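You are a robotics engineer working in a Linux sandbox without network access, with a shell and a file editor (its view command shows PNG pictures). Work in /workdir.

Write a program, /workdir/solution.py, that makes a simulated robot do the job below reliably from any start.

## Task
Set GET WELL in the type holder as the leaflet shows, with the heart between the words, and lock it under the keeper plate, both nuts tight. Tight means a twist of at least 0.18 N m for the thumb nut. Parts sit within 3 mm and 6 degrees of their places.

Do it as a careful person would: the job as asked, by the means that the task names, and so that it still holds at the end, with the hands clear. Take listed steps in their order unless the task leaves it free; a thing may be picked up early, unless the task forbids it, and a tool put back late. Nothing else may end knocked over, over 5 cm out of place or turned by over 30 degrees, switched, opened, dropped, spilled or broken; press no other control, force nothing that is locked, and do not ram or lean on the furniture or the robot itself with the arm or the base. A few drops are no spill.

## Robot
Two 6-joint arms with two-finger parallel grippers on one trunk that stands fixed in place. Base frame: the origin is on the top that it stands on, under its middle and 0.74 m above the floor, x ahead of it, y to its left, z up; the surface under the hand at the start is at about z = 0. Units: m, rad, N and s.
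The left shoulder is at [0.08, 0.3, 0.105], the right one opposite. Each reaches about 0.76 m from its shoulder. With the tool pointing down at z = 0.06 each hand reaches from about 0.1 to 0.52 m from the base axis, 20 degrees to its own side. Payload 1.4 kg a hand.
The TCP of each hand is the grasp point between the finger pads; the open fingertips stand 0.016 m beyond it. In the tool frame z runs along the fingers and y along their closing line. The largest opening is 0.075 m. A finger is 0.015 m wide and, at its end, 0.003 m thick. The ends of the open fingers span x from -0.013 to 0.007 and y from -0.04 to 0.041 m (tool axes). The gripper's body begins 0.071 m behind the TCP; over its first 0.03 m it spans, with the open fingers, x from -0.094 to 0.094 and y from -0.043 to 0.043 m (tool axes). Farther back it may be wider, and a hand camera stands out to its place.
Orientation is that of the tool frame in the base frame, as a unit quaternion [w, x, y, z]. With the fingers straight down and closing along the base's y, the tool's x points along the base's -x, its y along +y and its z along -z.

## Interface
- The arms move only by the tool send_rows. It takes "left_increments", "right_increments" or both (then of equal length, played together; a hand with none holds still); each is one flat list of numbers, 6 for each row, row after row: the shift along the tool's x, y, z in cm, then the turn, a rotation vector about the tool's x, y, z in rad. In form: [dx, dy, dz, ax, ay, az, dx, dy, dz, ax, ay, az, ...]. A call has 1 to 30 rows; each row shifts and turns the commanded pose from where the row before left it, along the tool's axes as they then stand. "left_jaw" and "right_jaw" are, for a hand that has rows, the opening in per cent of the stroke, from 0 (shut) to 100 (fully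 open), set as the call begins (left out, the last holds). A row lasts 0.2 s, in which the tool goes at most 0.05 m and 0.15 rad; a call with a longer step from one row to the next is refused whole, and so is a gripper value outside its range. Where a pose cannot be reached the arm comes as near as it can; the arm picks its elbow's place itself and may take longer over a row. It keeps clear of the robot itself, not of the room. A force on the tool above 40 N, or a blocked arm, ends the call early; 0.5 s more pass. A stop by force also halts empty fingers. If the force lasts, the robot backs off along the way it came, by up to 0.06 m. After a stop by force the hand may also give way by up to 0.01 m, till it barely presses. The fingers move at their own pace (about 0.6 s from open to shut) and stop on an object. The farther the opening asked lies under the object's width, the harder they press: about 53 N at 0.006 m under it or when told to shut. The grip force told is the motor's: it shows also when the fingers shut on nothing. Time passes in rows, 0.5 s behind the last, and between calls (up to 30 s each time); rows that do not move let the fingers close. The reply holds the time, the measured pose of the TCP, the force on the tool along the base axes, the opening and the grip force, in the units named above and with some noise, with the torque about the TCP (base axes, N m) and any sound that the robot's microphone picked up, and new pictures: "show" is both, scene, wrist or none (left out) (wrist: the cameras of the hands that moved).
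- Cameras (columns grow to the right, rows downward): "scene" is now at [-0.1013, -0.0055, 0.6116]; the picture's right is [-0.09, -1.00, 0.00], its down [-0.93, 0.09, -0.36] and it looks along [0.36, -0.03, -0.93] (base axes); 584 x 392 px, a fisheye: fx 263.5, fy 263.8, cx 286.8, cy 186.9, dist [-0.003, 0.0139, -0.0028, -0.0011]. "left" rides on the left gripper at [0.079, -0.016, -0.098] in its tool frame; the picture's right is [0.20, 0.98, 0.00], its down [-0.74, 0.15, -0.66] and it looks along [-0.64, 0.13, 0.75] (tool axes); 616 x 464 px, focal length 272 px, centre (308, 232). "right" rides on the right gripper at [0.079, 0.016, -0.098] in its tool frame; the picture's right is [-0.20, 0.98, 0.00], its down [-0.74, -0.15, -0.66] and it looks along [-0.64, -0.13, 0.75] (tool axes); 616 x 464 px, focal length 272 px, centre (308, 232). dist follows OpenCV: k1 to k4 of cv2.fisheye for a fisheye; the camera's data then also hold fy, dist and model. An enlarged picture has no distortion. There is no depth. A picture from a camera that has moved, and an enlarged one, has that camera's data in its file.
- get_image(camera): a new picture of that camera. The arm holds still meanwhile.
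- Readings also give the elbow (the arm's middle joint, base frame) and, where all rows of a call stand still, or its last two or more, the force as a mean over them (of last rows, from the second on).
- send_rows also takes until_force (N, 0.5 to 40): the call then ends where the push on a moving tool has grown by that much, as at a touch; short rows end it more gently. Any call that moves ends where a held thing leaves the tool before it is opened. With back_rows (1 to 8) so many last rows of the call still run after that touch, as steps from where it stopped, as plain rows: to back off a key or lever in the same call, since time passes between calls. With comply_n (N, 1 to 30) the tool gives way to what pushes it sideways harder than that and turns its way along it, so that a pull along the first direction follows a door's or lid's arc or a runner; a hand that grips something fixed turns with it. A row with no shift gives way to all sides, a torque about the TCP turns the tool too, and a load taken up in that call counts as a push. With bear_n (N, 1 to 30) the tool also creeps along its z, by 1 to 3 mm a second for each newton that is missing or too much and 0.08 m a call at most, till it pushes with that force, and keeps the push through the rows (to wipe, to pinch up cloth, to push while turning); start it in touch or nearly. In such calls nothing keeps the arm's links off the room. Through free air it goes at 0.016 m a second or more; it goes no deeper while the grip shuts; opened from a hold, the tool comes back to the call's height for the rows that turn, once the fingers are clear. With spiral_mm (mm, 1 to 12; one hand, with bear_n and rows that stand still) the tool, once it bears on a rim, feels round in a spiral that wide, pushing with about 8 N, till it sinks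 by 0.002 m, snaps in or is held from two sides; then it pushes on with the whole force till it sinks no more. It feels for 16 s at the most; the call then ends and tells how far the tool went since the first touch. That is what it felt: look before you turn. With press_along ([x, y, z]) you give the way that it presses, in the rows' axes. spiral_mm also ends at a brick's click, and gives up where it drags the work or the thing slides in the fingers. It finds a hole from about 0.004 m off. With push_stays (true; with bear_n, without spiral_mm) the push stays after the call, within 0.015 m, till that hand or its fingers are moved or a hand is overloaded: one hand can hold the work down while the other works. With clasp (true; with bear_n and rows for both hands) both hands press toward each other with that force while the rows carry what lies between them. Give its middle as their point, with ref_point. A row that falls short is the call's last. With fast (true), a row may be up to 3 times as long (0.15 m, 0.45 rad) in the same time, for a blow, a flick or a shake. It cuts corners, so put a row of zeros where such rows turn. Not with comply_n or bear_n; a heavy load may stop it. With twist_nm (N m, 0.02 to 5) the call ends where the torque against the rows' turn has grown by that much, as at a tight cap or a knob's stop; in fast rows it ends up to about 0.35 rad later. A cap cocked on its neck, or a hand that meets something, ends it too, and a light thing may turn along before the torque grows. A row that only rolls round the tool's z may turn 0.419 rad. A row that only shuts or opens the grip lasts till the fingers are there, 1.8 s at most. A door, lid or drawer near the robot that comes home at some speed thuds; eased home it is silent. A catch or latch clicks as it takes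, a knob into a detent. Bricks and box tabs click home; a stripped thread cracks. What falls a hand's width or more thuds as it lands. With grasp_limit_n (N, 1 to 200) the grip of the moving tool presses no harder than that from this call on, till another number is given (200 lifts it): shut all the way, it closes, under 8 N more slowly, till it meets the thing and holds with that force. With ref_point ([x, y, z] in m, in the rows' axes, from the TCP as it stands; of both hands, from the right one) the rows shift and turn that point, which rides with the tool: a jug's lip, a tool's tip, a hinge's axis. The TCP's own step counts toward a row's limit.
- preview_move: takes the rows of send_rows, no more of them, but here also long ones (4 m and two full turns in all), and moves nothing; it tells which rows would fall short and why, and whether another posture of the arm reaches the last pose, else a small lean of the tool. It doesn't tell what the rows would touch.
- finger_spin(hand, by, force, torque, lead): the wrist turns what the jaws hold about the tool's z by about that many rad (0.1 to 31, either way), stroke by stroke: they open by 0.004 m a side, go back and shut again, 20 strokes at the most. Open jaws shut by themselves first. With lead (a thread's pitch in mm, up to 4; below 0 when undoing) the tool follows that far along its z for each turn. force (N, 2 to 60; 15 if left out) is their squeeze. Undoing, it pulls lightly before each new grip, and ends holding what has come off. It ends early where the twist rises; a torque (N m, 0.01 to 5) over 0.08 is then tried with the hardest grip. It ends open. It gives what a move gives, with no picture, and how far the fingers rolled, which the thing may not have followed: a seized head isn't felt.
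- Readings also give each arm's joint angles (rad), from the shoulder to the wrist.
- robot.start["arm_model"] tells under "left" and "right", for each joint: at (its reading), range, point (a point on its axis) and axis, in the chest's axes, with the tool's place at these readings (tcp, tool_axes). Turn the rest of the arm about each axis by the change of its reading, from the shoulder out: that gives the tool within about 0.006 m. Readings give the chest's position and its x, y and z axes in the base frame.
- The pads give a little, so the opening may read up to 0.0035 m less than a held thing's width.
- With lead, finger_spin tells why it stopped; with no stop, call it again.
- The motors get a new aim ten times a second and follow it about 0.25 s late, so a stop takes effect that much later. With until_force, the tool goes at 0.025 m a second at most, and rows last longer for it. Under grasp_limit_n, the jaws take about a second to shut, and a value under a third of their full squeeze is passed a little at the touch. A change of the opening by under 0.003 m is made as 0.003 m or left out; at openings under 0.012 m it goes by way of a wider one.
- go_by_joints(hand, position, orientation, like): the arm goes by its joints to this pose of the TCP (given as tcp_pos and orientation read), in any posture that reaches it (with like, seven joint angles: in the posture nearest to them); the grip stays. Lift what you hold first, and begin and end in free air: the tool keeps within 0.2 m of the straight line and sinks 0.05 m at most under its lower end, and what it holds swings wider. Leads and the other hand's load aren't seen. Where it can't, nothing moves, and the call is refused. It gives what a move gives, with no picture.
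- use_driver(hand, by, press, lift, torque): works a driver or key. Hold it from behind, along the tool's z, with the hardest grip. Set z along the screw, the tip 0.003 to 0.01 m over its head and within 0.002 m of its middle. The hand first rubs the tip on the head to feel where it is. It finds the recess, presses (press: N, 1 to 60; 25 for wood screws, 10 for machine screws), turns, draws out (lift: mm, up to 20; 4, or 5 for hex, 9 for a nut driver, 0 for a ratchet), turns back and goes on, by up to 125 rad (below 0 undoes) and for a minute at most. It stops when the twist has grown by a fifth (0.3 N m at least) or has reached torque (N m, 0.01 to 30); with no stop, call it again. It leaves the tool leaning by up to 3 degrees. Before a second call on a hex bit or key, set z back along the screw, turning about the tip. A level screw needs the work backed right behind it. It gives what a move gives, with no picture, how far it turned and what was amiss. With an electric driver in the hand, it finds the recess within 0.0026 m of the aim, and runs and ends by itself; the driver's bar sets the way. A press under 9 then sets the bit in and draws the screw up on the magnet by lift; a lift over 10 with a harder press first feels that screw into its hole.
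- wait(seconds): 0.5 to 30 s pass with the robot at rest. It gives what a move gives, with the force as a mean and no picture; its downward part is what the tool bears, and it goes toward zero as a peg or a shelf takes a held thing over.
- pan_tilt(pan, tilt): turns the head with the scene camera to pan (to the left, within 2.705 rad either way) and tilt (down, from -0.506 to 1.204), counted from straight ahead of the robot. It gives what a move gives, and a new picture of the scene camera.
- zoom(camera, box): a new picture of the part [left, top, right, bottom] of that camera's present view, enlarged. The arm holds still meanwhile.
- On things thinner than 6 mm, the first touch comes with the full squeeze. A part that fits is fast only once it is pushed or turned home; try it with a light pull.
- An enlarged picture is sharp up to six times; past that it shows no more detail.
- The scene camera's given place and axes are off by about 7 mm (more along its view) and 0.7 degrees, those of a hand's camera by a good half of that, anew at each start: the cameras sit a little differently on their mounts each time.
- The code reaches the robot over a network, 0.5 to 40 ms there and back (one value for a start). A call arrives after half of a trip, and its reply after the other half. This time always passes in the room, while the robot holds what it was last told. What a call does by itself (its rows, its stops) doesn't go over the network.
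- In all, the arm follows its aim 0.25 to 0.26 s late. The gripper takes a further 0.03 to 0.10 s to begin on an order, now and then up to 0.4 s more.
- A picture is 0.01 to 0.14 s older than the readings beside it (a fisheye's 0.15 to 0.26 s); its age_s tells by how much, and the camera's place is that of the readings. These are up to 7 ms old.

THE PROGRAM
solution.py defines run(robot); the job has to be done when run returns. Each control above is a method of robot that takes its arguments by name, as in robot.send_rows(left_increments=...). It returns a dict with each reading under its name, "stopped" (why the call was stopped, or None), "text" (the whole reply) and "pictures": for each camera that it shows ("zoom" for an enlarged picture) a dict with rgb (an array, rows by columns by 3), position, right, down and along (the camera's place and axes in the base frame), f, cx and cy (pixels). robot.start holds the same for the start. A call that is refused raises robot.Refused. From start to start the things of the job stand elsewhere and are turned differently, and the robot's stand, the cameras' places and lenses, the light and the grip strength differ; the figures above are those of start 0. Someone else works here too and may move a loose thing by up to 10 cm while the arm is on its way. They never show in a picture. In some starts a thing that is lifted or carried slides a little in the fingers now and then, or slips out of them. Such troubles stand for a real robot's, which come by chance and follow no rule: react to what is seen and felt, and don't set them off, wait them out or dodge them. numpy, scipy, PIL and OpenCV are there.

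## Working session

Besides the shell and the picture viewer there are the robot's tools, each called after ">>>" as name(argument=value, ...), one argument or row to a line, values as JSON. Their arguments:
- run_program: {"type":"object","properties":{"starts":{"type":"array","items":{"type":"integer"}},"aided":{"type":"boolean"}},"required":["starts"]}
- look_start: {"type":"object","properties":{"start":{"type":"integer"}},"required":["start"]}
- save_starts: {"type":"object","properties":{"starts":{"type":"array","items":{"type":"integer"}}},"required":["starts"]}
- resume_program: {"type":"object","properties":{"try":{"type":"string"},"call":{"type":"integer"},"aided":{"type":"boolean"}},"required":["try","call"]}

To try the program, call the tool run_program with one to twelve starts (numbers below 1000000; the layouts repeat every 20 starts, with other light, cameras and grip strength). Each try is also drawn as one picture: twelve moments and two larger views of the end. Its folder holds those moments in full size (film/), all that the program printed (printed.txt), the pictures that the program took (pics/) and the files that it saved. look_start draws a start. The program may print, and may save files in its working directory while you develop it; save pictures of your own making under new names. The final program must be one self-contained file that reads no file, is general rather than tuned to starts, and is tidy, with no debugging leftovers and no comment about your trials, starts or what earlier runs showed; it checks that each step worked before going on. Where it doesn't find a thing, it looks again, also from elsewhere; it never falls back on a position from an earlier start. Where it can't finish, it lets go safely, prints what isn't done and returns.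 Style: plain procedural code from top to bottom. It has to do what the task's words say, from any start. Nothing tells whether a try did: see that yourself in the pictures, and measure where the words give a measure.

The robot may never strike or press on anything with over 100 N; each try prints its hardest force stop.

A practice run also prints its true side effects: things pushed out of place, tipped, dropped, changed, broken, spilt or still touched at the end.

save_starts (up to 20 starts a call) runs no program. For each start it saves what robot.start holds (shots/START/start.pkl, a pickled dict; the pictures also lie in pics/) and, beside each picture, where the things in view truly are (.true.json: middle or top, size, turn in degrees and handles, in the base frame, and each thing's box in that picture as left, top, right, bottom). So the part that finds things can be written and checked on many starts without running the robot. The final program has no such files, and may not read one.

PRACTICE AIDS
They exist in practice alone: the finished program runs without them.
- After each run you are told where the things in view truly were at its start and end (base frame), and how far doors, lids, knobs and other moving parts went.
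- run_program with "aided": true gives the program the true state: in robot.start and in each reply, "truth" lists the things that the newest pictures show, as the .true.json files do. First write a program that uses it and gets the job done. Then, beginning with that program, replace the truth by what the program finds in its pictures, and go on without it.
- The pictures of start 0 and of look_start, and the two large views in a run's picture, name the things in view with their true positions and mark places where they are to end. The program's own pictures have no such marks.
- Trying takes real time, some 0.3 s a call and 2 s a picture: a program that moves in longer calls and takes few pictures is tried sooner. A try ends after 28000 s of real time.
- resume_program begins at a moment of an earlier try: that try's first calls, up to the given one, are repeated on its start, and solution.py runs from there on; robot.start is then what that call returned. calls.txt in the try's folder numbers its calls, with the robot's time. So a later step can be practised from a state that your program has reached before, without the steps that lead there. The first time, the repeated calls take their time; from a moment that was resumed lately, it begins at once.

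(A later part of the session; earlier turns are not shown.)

```bash
cd /workdir; cat src/f_survey.py src/g_plan.py
```

```text
# ---------------------------------------------------------------- keeping track of the things
#
# A thing has a kind, a pose and perhaps a sign. "seat" is its pose in the holder once it has been set there,
# "seen_by" the arm whose camera last saw it from near, and "taken" marks one that a hand has already held.

BEHIND_ARM = [(160, -420, 20), (200, -300, 20), (150, -170, 20)]
OVER_TABLE = [(250, -550, 20), (370, -400, 20), (380, -150, 20), (190, 0, 20), (380, 100, 20), (200, 200, 20), (260, 400, 20)]


def make_thing(kind, pose):
    return {"kind": kind, "pose": pose, "sign": None, "match": 0.0, "merit": 0.0,
            "seat": None, "seen_by": None, "taken": False, "looks": 0, "rounds": 0}


def loose(world, kind):
    return [thing for thing in world["things"] if thing["kind"] == kind and thing["seat"] is None]


def seated(world):
    return [thing for thing in world["things"] if thing["seat"] is not None]


def besides(things, thing):
    return [other for other in things if other is not thing]


def forget(world, thing):
    world["things"] = besides(world["things"], thing)


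def landmarks(world, but=None):
    """The things that hide others and are no loose blocks or nuts."""
    return besides([thing for thing in world["things"] if thing["seat"] is not None or thing["kind"] in ("holder", "plate")], but)


def holder_solids(world, but=None):
    """The holder's body and all that sits in it."""
    return solids_of([world["holder"]])[:1] + solids_of(besides(seated(world), but))


def move_holder(world, pose):
    """Notes the holder's pose, and that of all that sits in it."""
    world["holder"]["pose"] = pose
    for thing in seated(world):
        thing["pose"] = pose @ thing["seat"]


def is_on_holder(world, thing):
    return (np.abs(apply(inverse(world["holder"]["pose"]), middle_of(thing))[:2]) < [128, 40]).all()


def is_clear(sighting):
    return sighting["score"] > 0.55 and sighting["merit"] > 1.5


def note(world, sighting, arm=None):
    """Notes a sighting of a block or a nut, from afar or by an arm from near; it renews what is known of the same thing."""
    kind, middle, seen_by = sighting["kind"], middle_of(sighting), arm["name"] if arm and is_clear(sighting) else None
    if middle[0] > 590 or (is_on_holder(world, sighting) and sighting["merit"] < 1.6 and not seen_by):
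        return
    for thing in sorted(world["things"], key=lambda thing: length(middle_of(thing) - middle)):
        distinct = thing["seat"] is not None or (seen_by and thing["seen_by"] == seen_by) or thing["sign"] != sighting["sign"]
        if thing["kind"] == kind and length(middle_of(thing) - middle) < (14 if distinct else 24):
            if thing["seat"] is None and (seen_by or (not thing["seen_by"] and sighting["merit"] > thing["merit"])):
                thing.update(sighting, seen_by=seen_by)
            return
    world["things"].append({**make_thing(kind, sighting["pose"]), **sighting, "seen_by": seen_by})


def make_way(world, arm=None):
    """Parks every arm but the one that is to work."""
    for other in world["arms"].values():
        if other is not arm and not other["parked"]:
            park(other)


def nearest_arm(world, point):
    return min(world["arms"].values(), key=lambda arm: length(point - arm["base"]) + 150 * (arm["name"] == "left"))


def lookouts(world, arm, point):
    """Takes the hand to where its camera looks steeply down on a point, from one side after the other."""
    swing = np.arctan2(*(point - arm["base"])[1::-1])
    make_way(world, arm)
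    for roll in (0, 1.5, -1.5):
        axes = [turn(Z * swing) @ turn(Y * lean) @ turn(Z * roll) @ DOWNWARD for lean in np.arange(0, -0.8, -0.1)]
        tools = [shift(point) @ way @ shift(-Z * 105) for way in axes]
        tools = [tool for tool in tools if joint_room(arm, tool) > 0.05 and polar(arm, tool)[1] > 140]
        if tools and clear_of_itself(arm, route(arm, tool_now(arm), tools[0])):
            travel(arm, tools[0], gap=STROKE)
            yield look(arm)


def filled_holder(world, view):
    """The shape of the holder with the blocks and the plate that sit in it, as a camera sees them past one another."""
    parts, back = [world["holder"]] + seated(world), inverse(world["holder"]["pose"])
    return make_shape([placed(back @ part["pose"], visible_edges(view, SHAPES[part["kind"]], part["pose"], solids_of(besides(parts, part))))
                       for part in parts if part["kind"] != "nut"])


def fit_holder(world, arm, view, reach):
    """Finds the holder in a picture, most likely within a reach of where it was; says whether it is there."""
    holder, shape = world["holder"], filled_holder(world, view)
    others = hand_solids(arm) + solids_of([arm["load"]] if arm["load"] else [])
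    spread, reach = [3, 3, 1, 0.005, 0.005, 0.02], reach if holder["seen_by"] == arm["name"] else max(reach, 18)
    (pose, score), rival = fit_edges(view, shape, holder["pose"], spread, min(reach, 2.5), others), 0
    if reach > 5 or score < 0.65:
        reach = max(4 * reach, 5) if reach < 5 else reach
        found = search_edges(view, shape, holder["pose"], [20, 20, 1.5, 0.006, 0.006, 0.05],
                             lattice(min(reach / 5, 2.5), reach, reach, 0), np.arange(-2, 3) * DEGREE, others, 6)
        pose, score = found if found[1] > score else (pose, score)
        pockets_off = [pose @ shift(X * count * POCKET_PITCH) for count in (-2, -1, 1, 2)]
        rival = max(fit_edges(view, shape, other, spread, 1.5, others)[1] for other in pockets_off)
    seen = score > max(0.5, rival - 0.05)
    if seen:
        holder["seen_by"] = arm["name"]
        move_holder(world, pose)
    return seen


def find_holder(world):
    """Finds the holder exactly, from where a hand camera sees the whole of it."""
    middle = middle_of(world["holder"])
    arm = nearest_arm(world, middle)
    make_way(world, arm)
    swing = np.arctan2(*(middle - arm["base"])[1::-1])
    travel(arm, from_polar(arm, [swing, min(length(middle - arm["base"]) + 55, 380), 150, -0.15, 0, -swing]))
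    views = itertools.chain([look(arm)], lookouts(world, arm, middle))
    if not any(fit_holder(world, arm, view, 30) for view in views):
        raise RuntimeError("the type holder is not where the scene camera shows it")


def scene_views(world):
    """Enlarged pictures from the scene camera that together take in the whole table."""
    make_way(world)
    whole = world["robot"].pan_tilt(pan=0.0, tilt=1.1)["pictures"]["scene"]
    views = []
    for x, y in itertools.product((110, 390), (-560, -330, -100, 110, 300)):
        ray = apply(inverse(camera_pose(whole)), [x, y, 10])
        pixel = np.array([whole["cx"], whole["cy"]]) + whole["f"] * np.arctan2(length(ray[:2]), ray[2]) * unit(ray[:2])
        reply = world["robot"].zoom(camera="scene", box=np.round(np.r_[pixel - 56, pixel + 56]).astype(int).tolist())
        views.append(make_view(reply["pictures"]["zoom"]))
    return views


def survey(world):
    """Notes all that the scene camera shows, and the free spots of the mat. The holder tells how far that camera is off."""
    views, holder = scene_views(world), world["holder"]
    shown = find_holder_and_plate(views)
    if not holder["seen_by"]:
        if "holder" not in shown:
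            raise RuntimeError("the type holder is not to be seen")
        move_holder(world, shown["holder"])
        find_holder(world)
        world["scene_shift"] = shift((holder["pose"] - shown["holder"])[:3, 3] * [1, 1, 0])
    if "plate" in shown and not any(thing["kind"] == "plate" for thing in world["things"]):
        world["things"].append(make_thing("plate", world["scene_shift"] @ shown["plate"]))
    views = [{**view, "pose": world["scene_shift"] @ view["pose"]} for view in views]
    for view in views:
        for sighting in things_in(view, known=seated(world)):
            note(world, sighting)
    top = top_view(views, MAT_TOP)
    room = cv2.distanceTransform(np.pad(mat_mask(top), 1).astype(np.uint8), cv2.DIST_L2, 5)[1:-1, 1:-1] * MAP_STEP
    world["spots"] = list(on_level(top, np.argwhere(room[::8, ::8] > 42)[:, ::-1] * 8.0, MAT_TOP))


def glance_at_holder(world, arm, view):
    """Renews the holder's pose from a picture, if that shows it from near."""
    middle = middle_of(world["holder"])
    if in_picture(view, project(view, middle)) and length(middle - view["pose"][:3, 3]) < 280:
        fit_holder(world, arm, view, 3)


def look_about(world, arm, view, point=None, reach=np.inf):
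    """Looks closely at the patches in the hand camera's view that it hasn't yet accounted for: at all, or those about a point."""
    hand, eye, spots = hand_solids(arm), view["pose"][:3, 3], []
    glance_at_holder(world, arm, view)
    for kind in ("block", "nut"):
        known = [thing for thing in world["things"] if thing["seat"] is not None or thing["seen_by"] == arm["name"]]
        covering = solids_of([thing for thing in known if thing["kind"] in (kind, "block")])
        for pixels in patches(view, kind, hand + covering):
            spot = on_level(view, pixels.mean(0), 17)
            new = all(length(spot - other) > 15 for other in spots)
            if new and length(spot - eye) < 380 and (point is None or length(spot - point) < reach):
                spots.append(spot)
                for sighting in things_in(look_closely(arm, spot, 45), hand, landmarks(world), spot):
                    note(world, sighting, arm)


def look_round(world, point, sides):
    """Looks about a point with a hand camera, from so many sides."""
    arm = nearest_arm(world, point)
    for view in itertools.islice(lookouts(world, arm, point), sides):
        look_about(world, arm, view)


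# ---------------------------------------------------------------- choosing grips and places

MOST_LEAN, HOVER, SWEEP = 38 * DEGREE, 45.0, 1.75
PLAY, CRAMPED_PLAY = 7.0, 3.5
ALIKE = {"block": [np.eye(4)], "plate": [np.eye(4), turn(Z * np.pi)],
         "nut": [turn(Z * angle) for angle in np.arange(0, 360, 30) * DEGREE]}
LEANS = np.arange(-180, 180) * DEGREE
LEANING = np.array([DOWNWARD @ turn(Y * lean) for lean in LEANS])
BODY_POINTS = np.array(list(itertools.product(np.linspace(-94, 94, 11), np.linspace(-60, 60, 7), (-71, -101))))


def on_floor(kind, pose):
    """The pose shifted so that the thing touches the level zero, with its middle over the origin."""
    return shift(-np.r_[apply(pose, MIDDLES[kind])[:2], apply(pose, CORNERS[kind])[:, 2].min()]) @ pose


def laying(kind, held):
    """How to lay a held thing down as upright as may be: the cost, its pose when let go and the pose it tips into."""
    poses, each = LEANING @ held, np.arange(len(LEANS))
    heights = -(poses[:, 2, :3] @ (CORNERS[kind] - MIDDLES[kind]).T).min(1)
    ends = (each + np.argmin([np.roll(heights, 1), heights, np.roll(heights, -1)], 0) - 1) % len(each)
    for _ in range(8):
        ends = ends[ends]
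    falls, tilts = np.abs(wrap(LEANS[ends] - LEANS)), np.arccos(np.clip(poses[ends, 2, 2], -1, 1))
    costs = 5 * tilts + 1.5 * falls + 8 * np.maximum(falls - 0.3, 0) + 0.5 * np.abs(LEANS)
    best = np.where(np.abs(LEANS) <= MOST_LEAN, costs, np.inf).argmin()
    return costs[best], on_floor(kind, poses[best]), on_floor(kind, poses[ends[best]])


def make_grip(kind, width, tip, spin, lean, cost=0.0, depth=0.0):
    """A way to hold a thing: the tool comes from above, spun by a rotation vector and leaning about its closing line."""
    tool = shift(tip) @ turn(spin * DEGREE) @ turn(X * np.pi) @ turn(Y * lean * DEGREE) @ shift(Z * (depth - FINGERTIP))
    return {"tool": tool, "width": width, "cost": cost, "relay": 6 + laying(kind, inverse(tool))[0]}


# With the first grips a thing can be set in its place; the others serve to lay it ready for those.
SETTING_GRIPS = {
    "block": [make_grip("block", 18, (2.5 * np.cos(spin * DEGREE), 0, 15.3), Z * spin, lean, abs(lean) / 10 + spin / 180)
              for spin, lean in ((0, 0), (0, -12), (180, 0), (180, -12), (180, 12))],
    "plate": [make_grip("plate", 40, (ahead, 0, low), Z * 0, lean, abs(lean) / 10 + abs(ahead - 38) / 10 + low + 2.5)
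              for ahead in (38, 0) for low in (-2.5, 1.0) for lean in (0, -15, 15)],
    "nut": [make_grip("nut", 28, (0, 0, 8.5), Z * 0, 0)]}
FETCHING_GRIPS = {
    "block": [make_grip("block", 18, (0, 0, 15 + abs(lean) / 12), Z * spin, lean) for spin in (0, 180) for lean in range(-36, 37, 6)]
    + [make_grip("block", 26, (0, 0, 8.5), Z * spin, lean, 0.3, 2) for spin in (0, 180) for lean in range(48, 313, 6)]
    + [make_grip("block", 16, (0, 0, 12), Z * spin, lean, 0.1, 3) for spin in (90, -90) for lean in range(0, 360, 6)]
    + [make_grip("block", 25, (0, 0, 12.8), X * spin, lean, 1.5, 2) for spin in (90, -90) for lean in range(0, 360, 15)],
    "plate": [make_grip("plate", 40, (ahead, 0, low), Z * 0, lean, abs(ahead) / 30 + low / 2 + 1.25)
              for ahead in range(-60, 61, 30) for low in (-2.5, 1.0, 2.5) for lean in range(-30, 31, 15)],
    "nut": [make_grip("nut", 28, (0, 0, 13.5), Z * 0, lean, (4.5 - depth) / 2, depth)
            for depth in (4.5, 0.5) for lean in range(0, 360, 9)]}


def hand_outline(gap):
    """Points on the fingers, the gripper's body and the camera, in the tool's frame."""
    levels = ((16, -6, 3), (10, -12, 3.5), (4, -17, 5), (-8, -26, 7), (-25, -37, 14), (-50, -50, 28))
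    fingers = [(x, side * (gap / 2 + y), z) for z, back, thick in levels for x in np.linspace(back, 6, 5)
               for y in (0, thick) for side in (-1, 1)]
    return np.vstack([fingers, HAND_BODY, box(15, 35, -115, -75) + X * 80])


def clearance(points, things):
    """The least distance of the points from the things."""
    least = np.inf
    for thing in things:
        local = apply(inverse(thing["pose"]), points)
        for corners in SHAPES[thing["kind"]]["solids"]:
            least = min(least, length(local - np.clip(local, corners.min(0), corners.max(0))).min())
    return least


def hover_over(tool):
    return tool @ shift(-Z * HOVER)


def lean_of(tool):
    return np.pi - tilt_of(tool)


def is_doubtful(thing):
    return not thing["seen_by"] and thing["merit"] < 1.6


def obstacles(world, thing):
    return [other for other in besides(world["things"], thing) if other["kind"] in ("holder", "plate") or not is_doubtful(other)]


def effort(arm, tool, gap, things, least_free=1.5):
    """How awkward it is to bring the hand to a pose between the things; infinite where it can't be done."""
    room = min(joint_room(arm, tool), joint_room(arm, hover_over(tool)))
    if lean_of(tool) > MOST_LEAN + 0.1 or room < 0.02:
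        return np.inf
    points, body = apply(tool, hand_outline(gap)), apply(tool, BODY_POINTS)
    from_base, from_pole = length((points - arm["base"])[:, :2]).min(), length(points[:, :2]).min()
    forearm_from_pole = length(np.linspace(arm["base"], apply(tool, -TOOL_OFFSET), 16)[:, :2]).min()
    near = [thing for thing in things if length(middle_of(thing) - tool[:3, 3]) < (290 if thing["kind"] in ("holder", "plate") else 180)]
    free = min(clearance(np.vstack([points, points - 15 * tool[:3, 2]]), near), body[:, 2].min() - MAT_TOP - 4,
               clearance(body, near) - 9 if body[:, 2].min() < 75 else np.inf)
    if free < least_free or from_base < 55 or from_pole < 45 or forearm_from_pole < 28 or polar(arm, tool)[1] < 110:
        return np.inf
    failures = sum(farthest(tool, other, HAND_BODY) < 22 for other in arm["failed"])
    return (4 * lean_of(tool) ** 2 + 12 * max(lean_of(tool) - 0.45, 0) + max(0.3 - room, 0) * 8 + max(8 - free, 0) * 0.4 + 2.5 * failures
            + max(110 - min(from_base, from_pole), 0) * 0.03 + max(70 - forearm_from_pole, 0) * 0.15)


def picking_effort(world, arm, thing, pose, grip, play=PLAY):
    """The effort to take a thing at a pose with a grip and so much play on either side, with the fingertips off the floor."""
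    tool = pose @ grip["tool"]
    if lean_of(tool) > MOST_LEAN + 0.1:
        return np.inf
    floor = apply(pose, CORNERS[thing["kind"]])[:, 2].min()
    tips = apply(tool, box(6, grip["width"] / 2 + play, FINGERTIP, FINGERTIP))
    if tips[:, 2].min() < min(floor, MAT_TOP) - 1:
        return np.inf
    return grip["cost"] + effort(arm, tool, grip["width"] + 2 * play, obstacles(world, thing), 1.5 if play == PLAY else 0.3)


def rolled_to(world, arm, seat, on_nut, roll):
    """A nut's seat, turned about the stud till the wrist that holds the nut so stands at a roll."""
    for _ in range(6):
        seat = seat @ turn(Z * wrap(roll - polar(arm, world["holder"]["pose"] @ seat @ on_nut)[5]))
    return seat


def stroke(world, arm, seat, on_nut, rolls):
    """The tool's poses that turn a nut on its stud through the wrist's rolls."""
    return [world["holder"]["pose"] @ rolled_to(world, arm, seat, on_nut, roll) @ on_nut for roll in rolls]


def best_seating(world, arm, kind, seat, on_thing):
    """The least effort to seat a thing that the tool holds so, and the seat turned to suit."""
    seats = [seat @ alike for alike in ALIKE[kind]]
    if kind == "nut":
        seats = [rolled_to(world, arm, seat, on_thing, 1.3)]
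        if min(joint_room(arm, tool) for tool in stroke(world, arm, seat, on_thing, np.linspace(-SWEEP, SWEEP, 7))) < 0.08:
            return np.inf, seat
    return min(((effort(arm, world["holder"]["pose"] @ way @ on_thing, 30, []), way) for way in seats), key=lambda way: way[0])


def cheapest_first(ways):
    return sorted((way for way in ways if way[0] < np.inf), key=lambda way: way[0])


def setting_grips(world, kind, seat):
    """The arms and grips with which a thing can be seated, each with its cost."""
    ways = cheapest_first((best_seating(world, arm, kind, seat, grip["tool"])[0] + 12 * (name == "left" and kind != "nut"), arm, grip)
                          for name, arm in world["arms"].items() for grip in SETTING_GRIPS[kind])
    if not ways:
        raise RuntimeError(f"no hand reaches the place for the {kind}")
    return ways


def all_grips(world, kind, seat):
    """The arms and grips to take a thing with, each with its cost; without a seat only those to lay it down again."""
    setting = [] if seat is None else setting_grips(world, kind, seat)
    ahead = setting[0][0] if setting else 0
    return cheapest_first(setting + [(ahead + grip["relay"] + 3 * (name == "left"), arm, grip)
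                                     for name, arm in world["arms"].items() for grip in FETCHING_GRIPS[kind]])


def ways_to_take(world, thing, pose, grips, play, margin):
    """The ways to take a thing at a pose, each as cost, arm, grip and the thing's pose, up to a margin above the cheapest."""
    ways, least = [], np.inf
    for (cost, arm, grip), alike in itertools.product(grips, ALIKE[thing["kind"]]):
        if cost > least + margin:
            break
        ways.append((cost + picking_effort(world, arm, thing, pose @ alike, grip, play), arm, grip, pose @ alike))
        least = min(least, ways[-1][0])
    return cheapest_first(ways)


def can_get_to(arm, tool):
    return clear_of_itself(arm, route(arm, tool_now(arm), hover_over(tool)) + [tool])


def choose_grip(world, thing, seat):
    """The arm, the grip and its play to pick a thing up with, or None; turns a symmetrical thing's pose to suit."""
    centred = all_grips(world, thing["kind"], seat)
    off_centre = [(cost, arm, {**grip, "tool": grip["tool"] @ shift(X * aside)}) for cost, arm, grip in centred for aside in (-5, 5)]
    for grips, play in ((centred, PLAY), (centred, CRAMPED_PLAY), (off_centre, CRAMPED_PLAY)):
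        ways = []
        for cost, arm, grip, pose in ways_to_take(world, thing, thing["pose"], grips, play, 10):
            away = np.abs(polar(arm, pose @ grip["tool"]) - polar(arm, tool_now(arm)))[3:].sum()
            ways.append((cost + 0.3 * away + arm["parked"], arm, grip, pose))
        for _, arm, grip, pose in cheapest_first(ways)[:25]:
            make_way(world, arm)
            if can_get_to(arm, pose @ grip["tool"]):
                thing["pose"] = pose
                return arm, grip, play
    return None


def choose_spot(world, arm, seat):
    """A pose on a free part of the mat in which to let go of the arm's load, from where it is best taken on to its seat."""
    load = arm["load"]
    kind, others, (_, laid, resting) = load["kind"], besides(world["things"], load), laying(load["kind"], load["held"])
    grips, here = all_grips(world, kind, seat), load["pose"][:3, 3]
    spots = sorted(world["spots"], key=lambda spot: 0.15 * length(spot - here)
                   + max(abs(length(spot - hand["base"]) - 290) for hand in (arm, grips[0][1])))
    spots, ways = [spot for spot in spots if clearance(spot[None] + Z * 12, others) > 35], []
    for some in (spots[:60:4], spots[60:300:12]):
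        for spot, angle in itertools.product(some, np.arange(0, 360, 30) * DEGREE):
            ground = standing(*spot, angle)
            cost = effort(arm, ground @ laid @ inverse(load["held"]), load["width"] + 2 * PLAY, others)
            if cost < np.inf and clearance(apply(ground @ laid, CORNERS[kind]), others) > 15:
                onward = ways_to_take(world, load, ground @ resting, grips, PLAY, -1)
                ways.append((cost + 0.004 * length(spot - here) + (onward[0][0] - grips[0][0] if onward else 50), ground @ laid))
        if ways and min(way[0] for way in ways) < (8 if tilt_of(resting) < 0.5 else 22):
            break
    for _, pose in cheapest_first(ways)[:12]:
        if can_get_to(arm, pose @ inverse(load["held"])):
            return pose
    raise RuntimeError(f"there is no free spot to lay a {kind} down")
```

```bash
cd /workdir; cat src/h_task.py
```

```text
# ---------------------------------------------------------------- picking up and laying down

PINCH_FRAME = turn(X * np.pi / 2)
LEAST_SCORES = {"block": 0.45, "nut": 0.35, "plate": 0.45}
RIMS = {"block": POCKET_DEPTH, "plate": STUD_TOP - PLATE_SEAT, "nut": STUD_TOP - NUT_SEAT - NUT_TRAVEL}
LIGHT_GRIP, FULL_GRIP = 13, 200


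def nearest_turn(pose, turns, other):
    """The pose after that one of some turns which leaves it most like another."""
    return min((pose @ way for way in turns), key=lambda turned: length(difference(turned, other)[3:]))


def find_again(world, arm, thing, view):
    """Finds a thing exactly, and what lies about it; says whether it is near where it was taken to be."""
    kind, middle, hand = thing["kind"], middle_of(thing), hand_solids(arm)
    glance_at_holder(world, arm, view)
    known = landmarks(world, thing)
    if kind == "plate":
        found = [fit_plate(view, thing["pose"], hand + solids_of(known))]
    else:
        close = look_closely(arm, middle, 32 if thing["seen_by"] else 48)
        unmoved = fit_thing(close, kind, thing["pose"], [3, 3, 2, 0.03, 0.03, 0.05], 2.5, hand + solids_of(known))
        found = one_each(things_in(close, hand, known, middle) + [{**unmoved, "merit": unmoved["merit"] - 0.05}])
    found = [other for other in found if other["kind"] == kind and is_clear(other) and length(middle_of(other) - middle) < 45]
    if not found:
        return False
    best = min(found, key=lambda other: length(middle_of(other) - middle) + 15 * (other["sign"] != thing["sign"]))
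    best["pose"] = nearest_turn(best["pose"], ALIKE["plate" if kind == "block" and not best["sign"] else kind], thing["pose"])
    if not best["sign"] and length(difference(best["pose"], thing["pose"])[3:]) < 0.25:
        best.update(sign=thing["sign"], match=thing["match"])
    thing.update(best, seen_by=arm["name"])
    for other in besides(loose(world, kind), thing):
        if length(middle_of(other) - middle_of(thing)) < 14:
            forget(world, other)
    look_about(world, arm, view, middle_of(thing), 90)
    return True


def view_of(arm, thing):
    """A picture from the hand's camera that shows the whole of a thing, as large as may be."""
    return look(arm) if thing["kind"] == "plate" else look_closely(arm, middle_of(thing), 30)


def fit_load(arm, view, others=()):
    """Finds how the load sits between the fingers, where it may have slid and turned; says whether it is seen."""
    load, frame = arm["load"], tool_now(arm) @ PINCH_FRAME
    view = {**view, "pose": inverse(frame) @ view["pose"]}
    others = [apply(inverse(frame), corners) for corners in [*hand_solids(arm), *others]]
    shape, pose = SHAPES[load["kind"]], inverse(PINCH_FRAME) @ load["held"]
    spread = [2, 2, 0.5, 0.015, 0.015 if load["kind"] != "nut" else 1e-3, 0.05]
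    fit = fit_edges(view, shape, pose, spread, 1.5, others)
    if fit[1] < 0.8 * load["score"]:
        angles = np.arange(-6, 7) * (1.5 if load["kind"] == "plate" else 5) * DEGREE
        spread = [8, 8, 0.5, 0.015, 0.015, 0.3]
        fit = max(fit, search_edges(view, shape, pose, spread, lattice(1.0, 9, 9, 0), angles, others, 8), key=lambda f: f[1])
    load["seen_held"] = fit[1] > LEAST_SCORES[load["kind"]]
    if load["seen_held"]:
        load.update(held=PINCH_FRAME @ fit[0], pose=frame @ fit[0], score=fit[1])
    return load["seen_held"]


def holds(arm):
    return arm["load"] is not None and gap_now(arm) > 8


def carry(arm):
    """Checks that the load is still in the hand, and notes where it is."""
    if not holds(arm):
        raise RuntimeError(f"the {arm['load']['kind']} has left the fingers")
    arm["load"]["pose"] = tool_now(arm) @ arm["load"]["held"]


def shut_on(arm, width, force):
    """Shuts the fingers on a thing of a width; opens them again if they find something else."""
    opening = gap_now(arm)
    if abs(set_gap(arm, 0, grasp_limit_n=force) - width + 1.5) > 4:
        set_gap(arm, opening)
        raise RuntimeError("the fingers have missed their hold")


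def pick_up(world, arm, thing, grip, play):
    """Takes hold of a thing from the hover above it, and lifts it. Till that has worked, the grip counts as failed."""
    arm["failed"].append(thing["pose"] @ grip["tool"])
    move_to(arm, hover_over(thing["pose"] @ grip["tool"]) @ shift(Z * 15), 2.0, gap=grip["width"] + 2 * play)
    for back in (14, 0):
        move_to(arm, thing["pose"] @ grip["tool"] @ shift(-Z * back), 1.5 if back else 1.0)
        spread = [3, 3, 1.5, 0.015, 0.015, 1e-3 if thing["kind"] == "nut" else 0.04]
        view = view_of(arm, thing)
        others = hand_solids(arm) + solids_of(landmarks(world, thing))
        pose, score = fit_edges(view, SHAPES[thing["kind"]], thing["pose"], spread, 2.5, others)
        if score < LEAST_SCORES[thing["kind"]]:
            raise RuntimeError(f"the {thing['kind']} is no longer under the hand")
        thing["pose"] = pose
    if farthest(tool_now(arm), thing["pose"] @ grip["tool"], HAND_POINTS[:, None].mean(0)) > 1.5:
        move_to(arm, thing["pose"] @ grip["tool"], 1.0)
    off = inverse(grip["tool"]) @ inverse(thing["pose"]) @ tool_now(arm)
    held = inverse(grip["tool"] @ shift(off[:3, 3] * [1, 0, 1]) @ turn(turn_of(off) * Y))
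    shut_on(arm, grip["width"], FULL_GRIP)
    arm["failed"].pop()
    arm["load"] = thing
    thing.update(held=held, width=grip["width"], grip=grip, score=1.0, seen_held=False, taken=True, misses=0, looks=0, rounds=0)
    follow(arm, line(tool_now(arm), shift(Z * 35) @ tool_now(arm) @ shift(-Z * 5)))
    carry(arm)
    fit_load(arm, view_of(arm, thing))


def let_go(arm):
    """Opens the fingers just clear of the load and draws the hand back."""
    load = arm["load"]
    carry(arm)
    set_gap(arm, load["width"] + 2 * PLAY - 4)
    arm["load"] = None
    follow(arm, line(tool_now(arm), hover_over(tool_now(arm))))


def is_bare(arm, spot):
    """Looks whether there is nothing but the mat about a spot."""
    view, ground = look(arm), lattice(4, 24, 24, 0) + spot
    ground = ground[~hidden(view, ground, hand_solids(arm) + solids_of([arm["load"]])) & in_picture(view, project(view, ground))]
    return len(ground) == 0 or sample(mat_mask(view).astype(np.float32), project(view, ground)[None]).mean() > 0.85


def lay_down(world, arm, seat):
    """Lays the load on a free spot of the mat. Till that has worked, the spot counts as taken."""
    load = arm["load"]
    pose, spots = choose_spot(world, arm, seat), world["spots"]
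    spot = np.r_[apply(pose, MIDDLES[load["kind"]])[:2], MAT_TOP]
    world["spots"] = [other for other in spots if length(other - spot) > 45]
    travel(arm, shift(Z * HOVER) @ pose @ inverse(load["held"]))
    carry(arm)
    if not is_bare(arm, spot):
        raise RuntimeError("something lies on the spot that seemed free")
    _, laid, _ = laying(load["kind"], load["held"])
    fit_load(arm, view_of(arm, load))
    _, relaid, resting = laying(load["kind"], load["held"])
    tool = pose @ inverse(laid) @ relaid @ inverse(load["held"])
    if joint_room(arm, tool) < 0 or farthest(shift(Z * HOVER) @ tool, tool_now(arm), HAND_BODY) > 40:
        world["spots"] = spots
        raise RuntimeError(f"the {load['kind']} has turned in the fingers")
    move_to(arm, shift(Z * 5) @ tool, 2.0)
    press_to(arm, shift(-Z * 1.5) @ tool)
    let_go(arm)
    load.update(pose=pose @ inverse(laid) @ resting, seen_by=None, merit=2.0)
    world["spots"] = spots


# ---------------------------------------------------------------- seating a thing in the holder

def well_held(load):
    """Whether the load is seen to sit in the fingers nearly as one of the grips for seating has it."""
    if not load["seen_held"] or not any(load["grip"] is grip for grip in SETTING_GRIPS[load["kind"]]):
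        return False
    off = inverse(load["grip"]["tool"]) @ inverse(load["held"]) @ shift(Z * FINGERTIP)
    slid, turned = off[:3, 3] - Z * FINGERTIP, abs(turn_of(off)[1])
    most = {"block": (4.5, 3.5, 0.2), "plate": (12, 2.5, 0.2), "nut": (2.0, 3.0, 0.06)}[load["kind"]]
    return abs(slid[0]) < most[0] and abs(slid[2]) < most[1] and turned < most[2]


def telling_points(kind):
    """The points of a thing that have to meet their places."""
    return {"block": box(8, 13, 0, 0)[::2], "plate": np.outer(STUD_XS, X), "nut": drum(3, 0, 10, 4)}[kind]


def sight(world, arm, seat, reach):
    """Finds the holder and the load in one picture; gives the way of the load's telling points to their places."""
    load = arm["load"]
    carry(arm)
    view = look(arm)
    carry(arm)
    seen = fit_holder(world, arm, view, reach)
    if seen and load["kind"] != "plate":
        view = look_closely(arm, (apply(world["holder"]["pose"] @ seat, Z * RIMS[load["kind"]]) + middle_of(load)) / 2, 42)
        seen = fit_holder(world, arm, view, 1.0)
    if not seen:
        world["holder"]["seen_by"] = None
        raise RuntimeError("the type holder is not where it was")
    if not fit_load(arm, view, holder_solids(world)):
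        raise RuntimeError(f"the {load['kind']} is not to be seen between the fingers")
    points = telling_points(load["kind"])
    return apply(world["holder"]["pose"] @ seat, points) - apply(load["pose"], points)


def line_up(world, arm, seat):
    """Brings the load over its seat, clear of all that stands beside it."""
    load = arm["load"]
    for first in (True, False):
        tool = shift(Z * (RIMS[load["kind"]] + 25)) @ world["holder"]["pose"] @ seat @ inverse(load["held"])
        if farthest(tool_now(arm), tool, HAND_POINTS) > 40:
            travel(arm, tool)
        else:
            move_to(arm, tool, 2.0)
        if length(sight(world, arm, seat, 8 if first else 2.5)[:, :2]).max() < 4:
            break


def press_home(world, arm, seat):
    """Lowers the load to its rim, each time aiming off by what it missed before, till it goes in; then presses it down."""
    load, place, errors = arm["load"], world["holder"]["pose"] @ seat, arm["errors"]
    rim_height = RIMS[load["kind"]]
    for count in range(14):
        if not well_held(load):
            raise RuntimeError(f"the {load['kind']} has slid in the fingers")
        held, aim = load["held"], rim_height + (-5 if count else 3)
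        come_down(arm, shift(Z * aim) @ place @ inverse(held), rim_height + 7 - aim)
        height = -sight(world, arm, seat, 2.5)[:, 2].min()
        miss = difference(shift(Z * aim) @ world["holder"]["pose"] @ seat, tool_now(arm) @ held)
        arm["errors"] = errors
        if height < rim_height - 2.3:
            break
        place = nudged(place, miss * ([0.6, 0.6, 0, 0, 0, 0.6] if count else 0.9))
    else:
        raise RuntimeError(f"the {load['kind']} does not find its place")
    press_to(arm, shift(-Z * 3) @ place @ inverse(load["held"]))
    if height > 3.5 and -sight(world, arm, seat, 2.5)[:, 2].min() > 3.5:
        raise RuntimeError(f"the {load['kind']} does not go home")


def sits_right(world, arm, thing, seat):
    """Looks whether a thing that has been let go sits in its seat, and a block the right way round."""
    kind, view = thing["kind"], look(arm)
    fit_holder(world, arm, view, 2.5)
    if kind != "plate":
        view = look_closely(arm, apply(world["holder"]["pose"] @ seat, MIDDLES[kind]), 42)
        fit_holder(world, arm, view, 1.0)
    place = world["holder"]["pose"] @ seat
    spread = [0.4, 0.4, 3, 0.05, 0.05, 1e-3 if kind == "nut" else 0.02]
    pose, score = fit_edges(view, SHAPES[kind], place, spread, 1.5, hand_solids(arm) + holder_solids(world, thing))
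    sign, match, turned = read_sign(view, pose) if kind == "block" else (None, 0.0, pose)
    thing["pose"] = turned if match > 0.85 else pose
    misread = match > 0.85 and sign != thing["sign"]
    return score > LEAST_SCORES[kind] and not misread and farthest(thing["pose"], place, telling_points(kind)) < 3


def settle(world, arm, thing, seat):
    """Counts a thing as seated if it is seen to sit right; says whether it does."""
    if sits_right(world, arm, thing, seat):
        thing.update(seat=seat.copy(), pose=world["holder"]["pose"] @ seat)
    return thing["seat"] is not None


def set_in(world, arm, seat):
    """Seats the load in the holder and lets go of it; a nut gets its first turn on the thread."""
    load = arm["load"]
    load["misses"] += 1
    line_up(world, arm, seat)
    press_home(world, arm, seat)
    try:
        if load["kind"] == "nut":
            turn_nut(world, arm, seat, inverse(load["held"]))
    finally:
        let_go(arm)
    if not settle(world, arm, load, seat):
        raise RuntimeError(f"the {load['kind']} does not sit right")


def check_block(world, block):
    """Looks once more at a block of the finished row."""
    seat = block["seat"]
    _, arm, grip = setting_grips(world, "block", seat)[0]
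    make_way(world, arm)
    travel(arm, hover_over(world["holder"]["pose"] @ seat @ grip["tool"]), gap=STROKE)
    if not sits_right(world, arm, block, seat):
        block["seat"] = None


# ---------------------------------------------------------------- tightening a nut

ON_NUT = SETTING_GRIPS["nut"][0]["tool"]
SNUG_TWIST, FULL_TWIST = 0.16, 0.37  # N m as read, with the wrist's friction


def twist_now(arm):
    return arm["reading"][arm["name"] + "_ft_torque"][2]


def rolls_to(arm, end, step):
    start = polar(arm, tool_now(arm))[5]
    return np.linspace(start, end, int(abs(end - start) / step) + 2)[1:]


def turn_nut(world, arm, seat, on_nut):
    """Turns a nut clockwise as far as the wrist goes, bearing on it lightly; says whether it has become stiff."""
    try:
        follow(arm, stroke(world, arm, seat @ shift(-Z * 1.5), on_nut, rolls_to(arm, -SWEEP, 0.115)),
               learn=False, twist_nm=0.22)
    except RuntimeError as stop:
        if "torque" not in str(stop):
            raise
        return True
    return twist_now(arm) > SNUG_TWIST


def draw_tight(world, arm, seat):
    """Turns a snug nut on in small steps; says whether its twist has reached the full measure."""
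    twists = [0.0]
    for tool in stroke(world, arm, seat, ON_NUT, rolls_to(arm, -SWEEP, 0.04)[:25]):
        follow(arm, [tool], learn=False)
        twists.append(twist_now(arm))
        if np.mean(twists[-2:]) > FULL_TWIST:
            return True
    return False


def tighten(world, nut):
    """Runs a nut down its stud with a light grip that slips when it is snug, then draws it tight with a firm one."""
    seat, snug = nut["seat"], nut["rounds"] > 0
    _, arm, grip = setting_grips(world, "nut", seat)[0]
    wide = grip["width"] + 2 * PLAY
    make_way(world, arm)
    travel(arm, hover_over(*stroke(world, arm, seat, ON_NUT, [SWEEP])), gap=wide)
    for _ in range(24):
        if not sits_right(world, arm, nut, seat):
            nut["seat"], world["holder"]["seen_by"] = None if seat[2, 3] > NUT_SEAT + 3.5 else seat, None
            raise RuntimeError("the nut is not to be seen on its stud")
        seat[2, 3] = apply(inverse(world["holder"]["pose"]), nut["pose"][:3, 3])[2]
        snug = snug and seat[2, 3] < NUT_SEAT + 1.5
        move_to(arm, *stroke(world, arm, seat, ON_NUT, [SWEEP]), 1.8)
        shut_on(arm, grip["width"], FULL_GRIP if snug else LIGHT_GRIP)
        tight = snug and draw_tight(world, arm, seat)
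        snug = snug or turn_nut(world, arm, seat, ON_NUT)
        set_gap(arm, wide)
        if tight:
            return back_off(arm)
        if not arm["in_step"]:
            get_in_step(arm)
        follow(arm, stroke(world, arm, seat @ shift(Z * 1.5), ON_NUT, rolls_to(arm, SWEEP, 0.115)), learn=False)
    raise LookupError("the nut does not get tight")


# ---------------------------------------------------------------- fetching the wanted thing

def is_wanted(world, thing, sign):
    """Whether a thing is to be picked up: for its sign, to stand it up and read that, or to clear the holder."""
    to_be_read = thing["sign"] is None and thing["taken"] and tilt_of(thing["pose"]) > 0.5
    return thing["sign"] == sign or to_be_read or is_on_holder(world, thing)


def candidates(world, kind, sign, seat):
    """The loose things that are, or may turn out to be, the wanted one; the likeliest first."""
    place, ranks = (world["holder"]["pose"] @ seat)[:3, 3], []
    for thing in loose(world, kind):
        unread = (thing["match"] < 0.85 and not thing["seen_by"]) or (thing["sign"] is None and tilt_of(thing["pose"]) < 0.5)
        if is_wanted(world, thing, sign) and thing["looks"] < 8:
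            ranks.append((length(middle_of(thing) - place) + 1000 * is_doubtful(thing) - 1000 * thing["taken"], thing))
        elif unread and thing["looks"] < 3:
            ranks.append((5000 + thing["match"], thing))
    return [thing for _, thing in cheapest_first(ranks)]


def search(world):
    """Searches the table, step by step and ever more widely. In the end any block whose sign doesn't show may be stood up."""
    yield survey(world)
    for point, sides in [(point, 1) for point in BEHIND_ARM] + [(middle_of(world["holder"]), 3)] + [(point, 1) for point in OVER_TABLE]:
        yield look_round(world, np.array(point, float), sides)
    for thing in loose(world, "block"):
        thing.update(taken=thing["taken"] or thing["sign"] is None, looks=0)
    yield


def study(world, thing):
    """Looks at a thing and its neighbours from well above; forgets it if it isn't there."""
    middle, seen = middle_of(thing), False
    arm = nearest_arm(world, middle)
    for other in loose(world, "block") + loose(world, "nut"):
        if other is not thing and length(middle_of(other) - middle) < 45 and thing["seen_by"]:
            other.update(seen_by=None, merit=0.0)
    for view in lookouts(world, arm, middle):
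        seen = find_again(world, arm, thing, view) or seen
        if seen and (thing["kind"] != "block" or thing["sign"]):
            break
    if not seen:
        forget(world, thing)


def fetch(world, kind, sign, seat):
    """Finds the wanted thing and picks it up, unless it is found to sit in its seat."""
    searches = search(world)
    for _ in range(30):
        while not candidates(world, kind, sign, seat):
            if next(searches, "over") == "over":
                raise LookupError(f"the {kind} is not to be found within reach")
        thing = candidates(world, kind, sign, seat)[0]
        thing["looks"] += 1
        known = is_wanted(world, thing, sign) and not is_doubtful(thing)
        way = choose_grip(world, thing, seat if thing["sign"] == sign else None) if known else None
        if way is None:
            study(world, thing)
            continue
        arm, grip, play = way
        hover, planned_for = hover_over(thing["pose"] @ grip["tool"]), thing["sign"]
        if farthest(tool_now(arm), hover, HAND_POINTS) < 25:
            move_to(arm, hover, 4.0, gap=STROKE)
        else:
            travel(arm, hover, gap=STROKE)
        view = look(arm)
        if not find_again(world, arm, thing, view):
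            look_about(world, arm, view)
            study(world, thing)
            continue
        place = nearest_turn(world["holder"]["pose"] @ seat, ALIKE[kind], thing["pose"])
        if thing["sign"] == sign and farthest(thing["pose"], place, telling_points(kind)) < 5:
            if settle(world, arm, thing, inverse(world["holder"]["pose"]) @ place):
                return
        as_planned = thing["sign"] == planned_for and farthest(hover_over(thing["pose"] @ grip["tool"]), hover, HAND_POINTS) < 15
        if as_planned and is_wanted(world, thing, sign) and picking_effort(world, arm, thing, thing["pose"], grip, play) < np.inf:
            return pick_up(world, arm, thing, grip, play)
    raise RuntimeError(f"no hand gets hold of the {kind}")


def bring(world, kind, sign, seat):
    """Takes a thing to its seat, or to a free spot from where it can be seated."""
    if not any(arm["load"] for arm in world["arms"].values()):
        fetch(world, kind, sign, seat)
    for arm in [arm for arm in world["arms"].values() if arm["load"]]:
        load = arm["load"]
        make_way(world, arm)
        cost, turned = best_seating(world, arm, kind, seat, inverse(load["held"]))
        if load["sign"] == sign and cost < np.inf and well_held(load) and load["misses"] < 3:
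            set_in(world, arm, turned)
        else:
            lay_down(world, arm, seat)


# ---------------------------------------------------------------- the job

def back_off(arm):
    """Draws the hand up into free air, and makes its commanded pose known again if it isn't."""
    if not arm["in_step"]:
        arm["command"] = read_pose(arm["reading"], arm["name"])
    tool = tool_now(arm)
    if tool[2, 3] < 80:
        follow(arm, line(tool, shift(Z * 25) @ tool @ shift(-Z * 20)), learn=False)
    if not arm["in_step"]:
        get_in_step(arm)


def free_hands(world):
    """After a mishap: notes a thing that has left the fingers, opens the empty hands a little and draws all back."""
    for arm in world["arms"].values():
        load = arm["load"]
        if load is not None and not holds(arm):
            world["fallen"], arm["load"] = {**load, "pose": tool_now(arm) @ load["held"]}, None
            forget(world, load)
        if not arm["parked"]:
            if arm["load"] is None:
                set_gap(arm, gap_now(arm) + 10)
            back_off(arm)


def look_for_fallen(world):
    """Looks about the place over which a thing has left the fingers, till one of its kind turns up there."""
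    fallen, before = world["fallen"], list(world["things"])
    point = np.r_[middle_of(fallen)[:2], 20]
    arm = nearest_arm(world, point)
    for view in lookouts(world, arm, point) if fallen["kind"] != "plate" else ():
        look_about(world, arm, view)
        new = [thing for thing in loose(world, fallen["kind"]) if thing["seen_by"] and not any(thing is old for old in before)]
        if new:
            min(new, key=lambda thing: length(middle_of(thing) - point))["taken"] = True
            break
    world["fallen"] = None


def get_ready(world):
    """Calibrates the arms and finds the holder, as far as that is still to be done."""
    for arm in world["arms"].values():
        if not arm["in_step"]:
            get_in_step(arm)
    for arm in world["arms"].values():
        if arm["grid"] is None:
            make_way(world, arm)
            calibrate(arm)
    if not world["holder"]["seen_by"]:
        survey(world)


def steps():
    """What the leaflet asks for, in its order: a name, the kind of thing, its sign, its seat and how often it is then gone over."""
    blocks = [(f"the {sign} in pocket {k + 1}", "block", sign, shift([x, 0, -POCKET_DEPTH]))
              for k, (sign, x) in enumerate(zip(ROW, POCKET_XS))]
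    left, right = [(f"the {side} nut", "nut", None, shift([x, 0, NUT_SEAT + NUT_TRAVEL]))
                   for side, x in zip(("left", "right"), STUD_XS)]
    plate = ("the keeper plate", "plate", None, shift(Z * PLATE_SEAT))
    return [(*block, rounds) for rounds in (0, 1) for block in blocks] + [(*plate, 0), (*left, 1), (*right, 1), (*left, 2)]


def sitting(world, kind, seat):
    """The thing that has been set in a seat, or None."""
    return next((thing for thing in seated(world) if thing["kind"] == kind and abs(thing["seat"][0, 3] - seat[0, 3]) < 1), None)


def steps_left(world):
    things = [(step, sitting(world, step[1], step[3])) for step in steps()]
    return [step for step, thing in things if thing is None or thing["rounds"] < step[4]]


def do_step(world, kind, sign, seat):
    """Brings a thing on toward its seat; one that sits there is gone over: a block is checked, a nut tightened."""
    thing = sitting(world, kind, seat)
    if thing is None:
        return bring(world, kind, sign, seat)
    if kind == "nut":
        tighten(world, thing)
    else:
        check_block(world, thing)
    thing["rounds"] += 1


def work(world):
    """Does the steps in their order, and tries again after a mishap."""
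    tries, trouble = {}, False
    while steps_left(world):
        name, kind, sign, seat, _ = steps_left(world)[0]
        tries[name] = tries.get(name, 0) + 1
        if tries[name] > 24:
            raise LookupError(f"{name} takes too many tries")
        try:
            if trouble:
                free_hands(world)
            trouble = False
            get_ready(world)
            if world["fallen"]:
                look_for_fallen(world)
            do_step(world, kind, sign, seat)
        except (RuntimeError, world["robot"].Refused) as mishap:
            trouble = True
            print(f"Trying {name} again, as {mishap}.")


def leave(world):
    """Lays down what a hand still holds, and parks both arms."""
    for _ in range(4):
        try:
            free_hands(world)
            for arm in [arm for arm in world["arms"].values() if arm["load"]]:
                lay_down(world, arm, None)
            return make_way(world)
        except (RuntimeError, world["robot"].Refused) as mishap:
            print(f"Trying to clear the hands again, as {mishap}.")


def run(robot):
    holder = make_thing("holder", np.eye(4))
    world = {"robot": robot, "arms": {name: make_arm(robot, name) for name in ("left", "right")},
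             "holder": holder, "things": [holder], "fallen": None}
    try:
        work(world)
        print("GET WELL is set, with the heart between the words, and both nuts are tight.")
    except LookupError as trouble:
        print(f"Not done: {', '.join(dict.fromkeys(step[0] for step in steps_left(world)))}; {trouble}.")
    leave(world)
```

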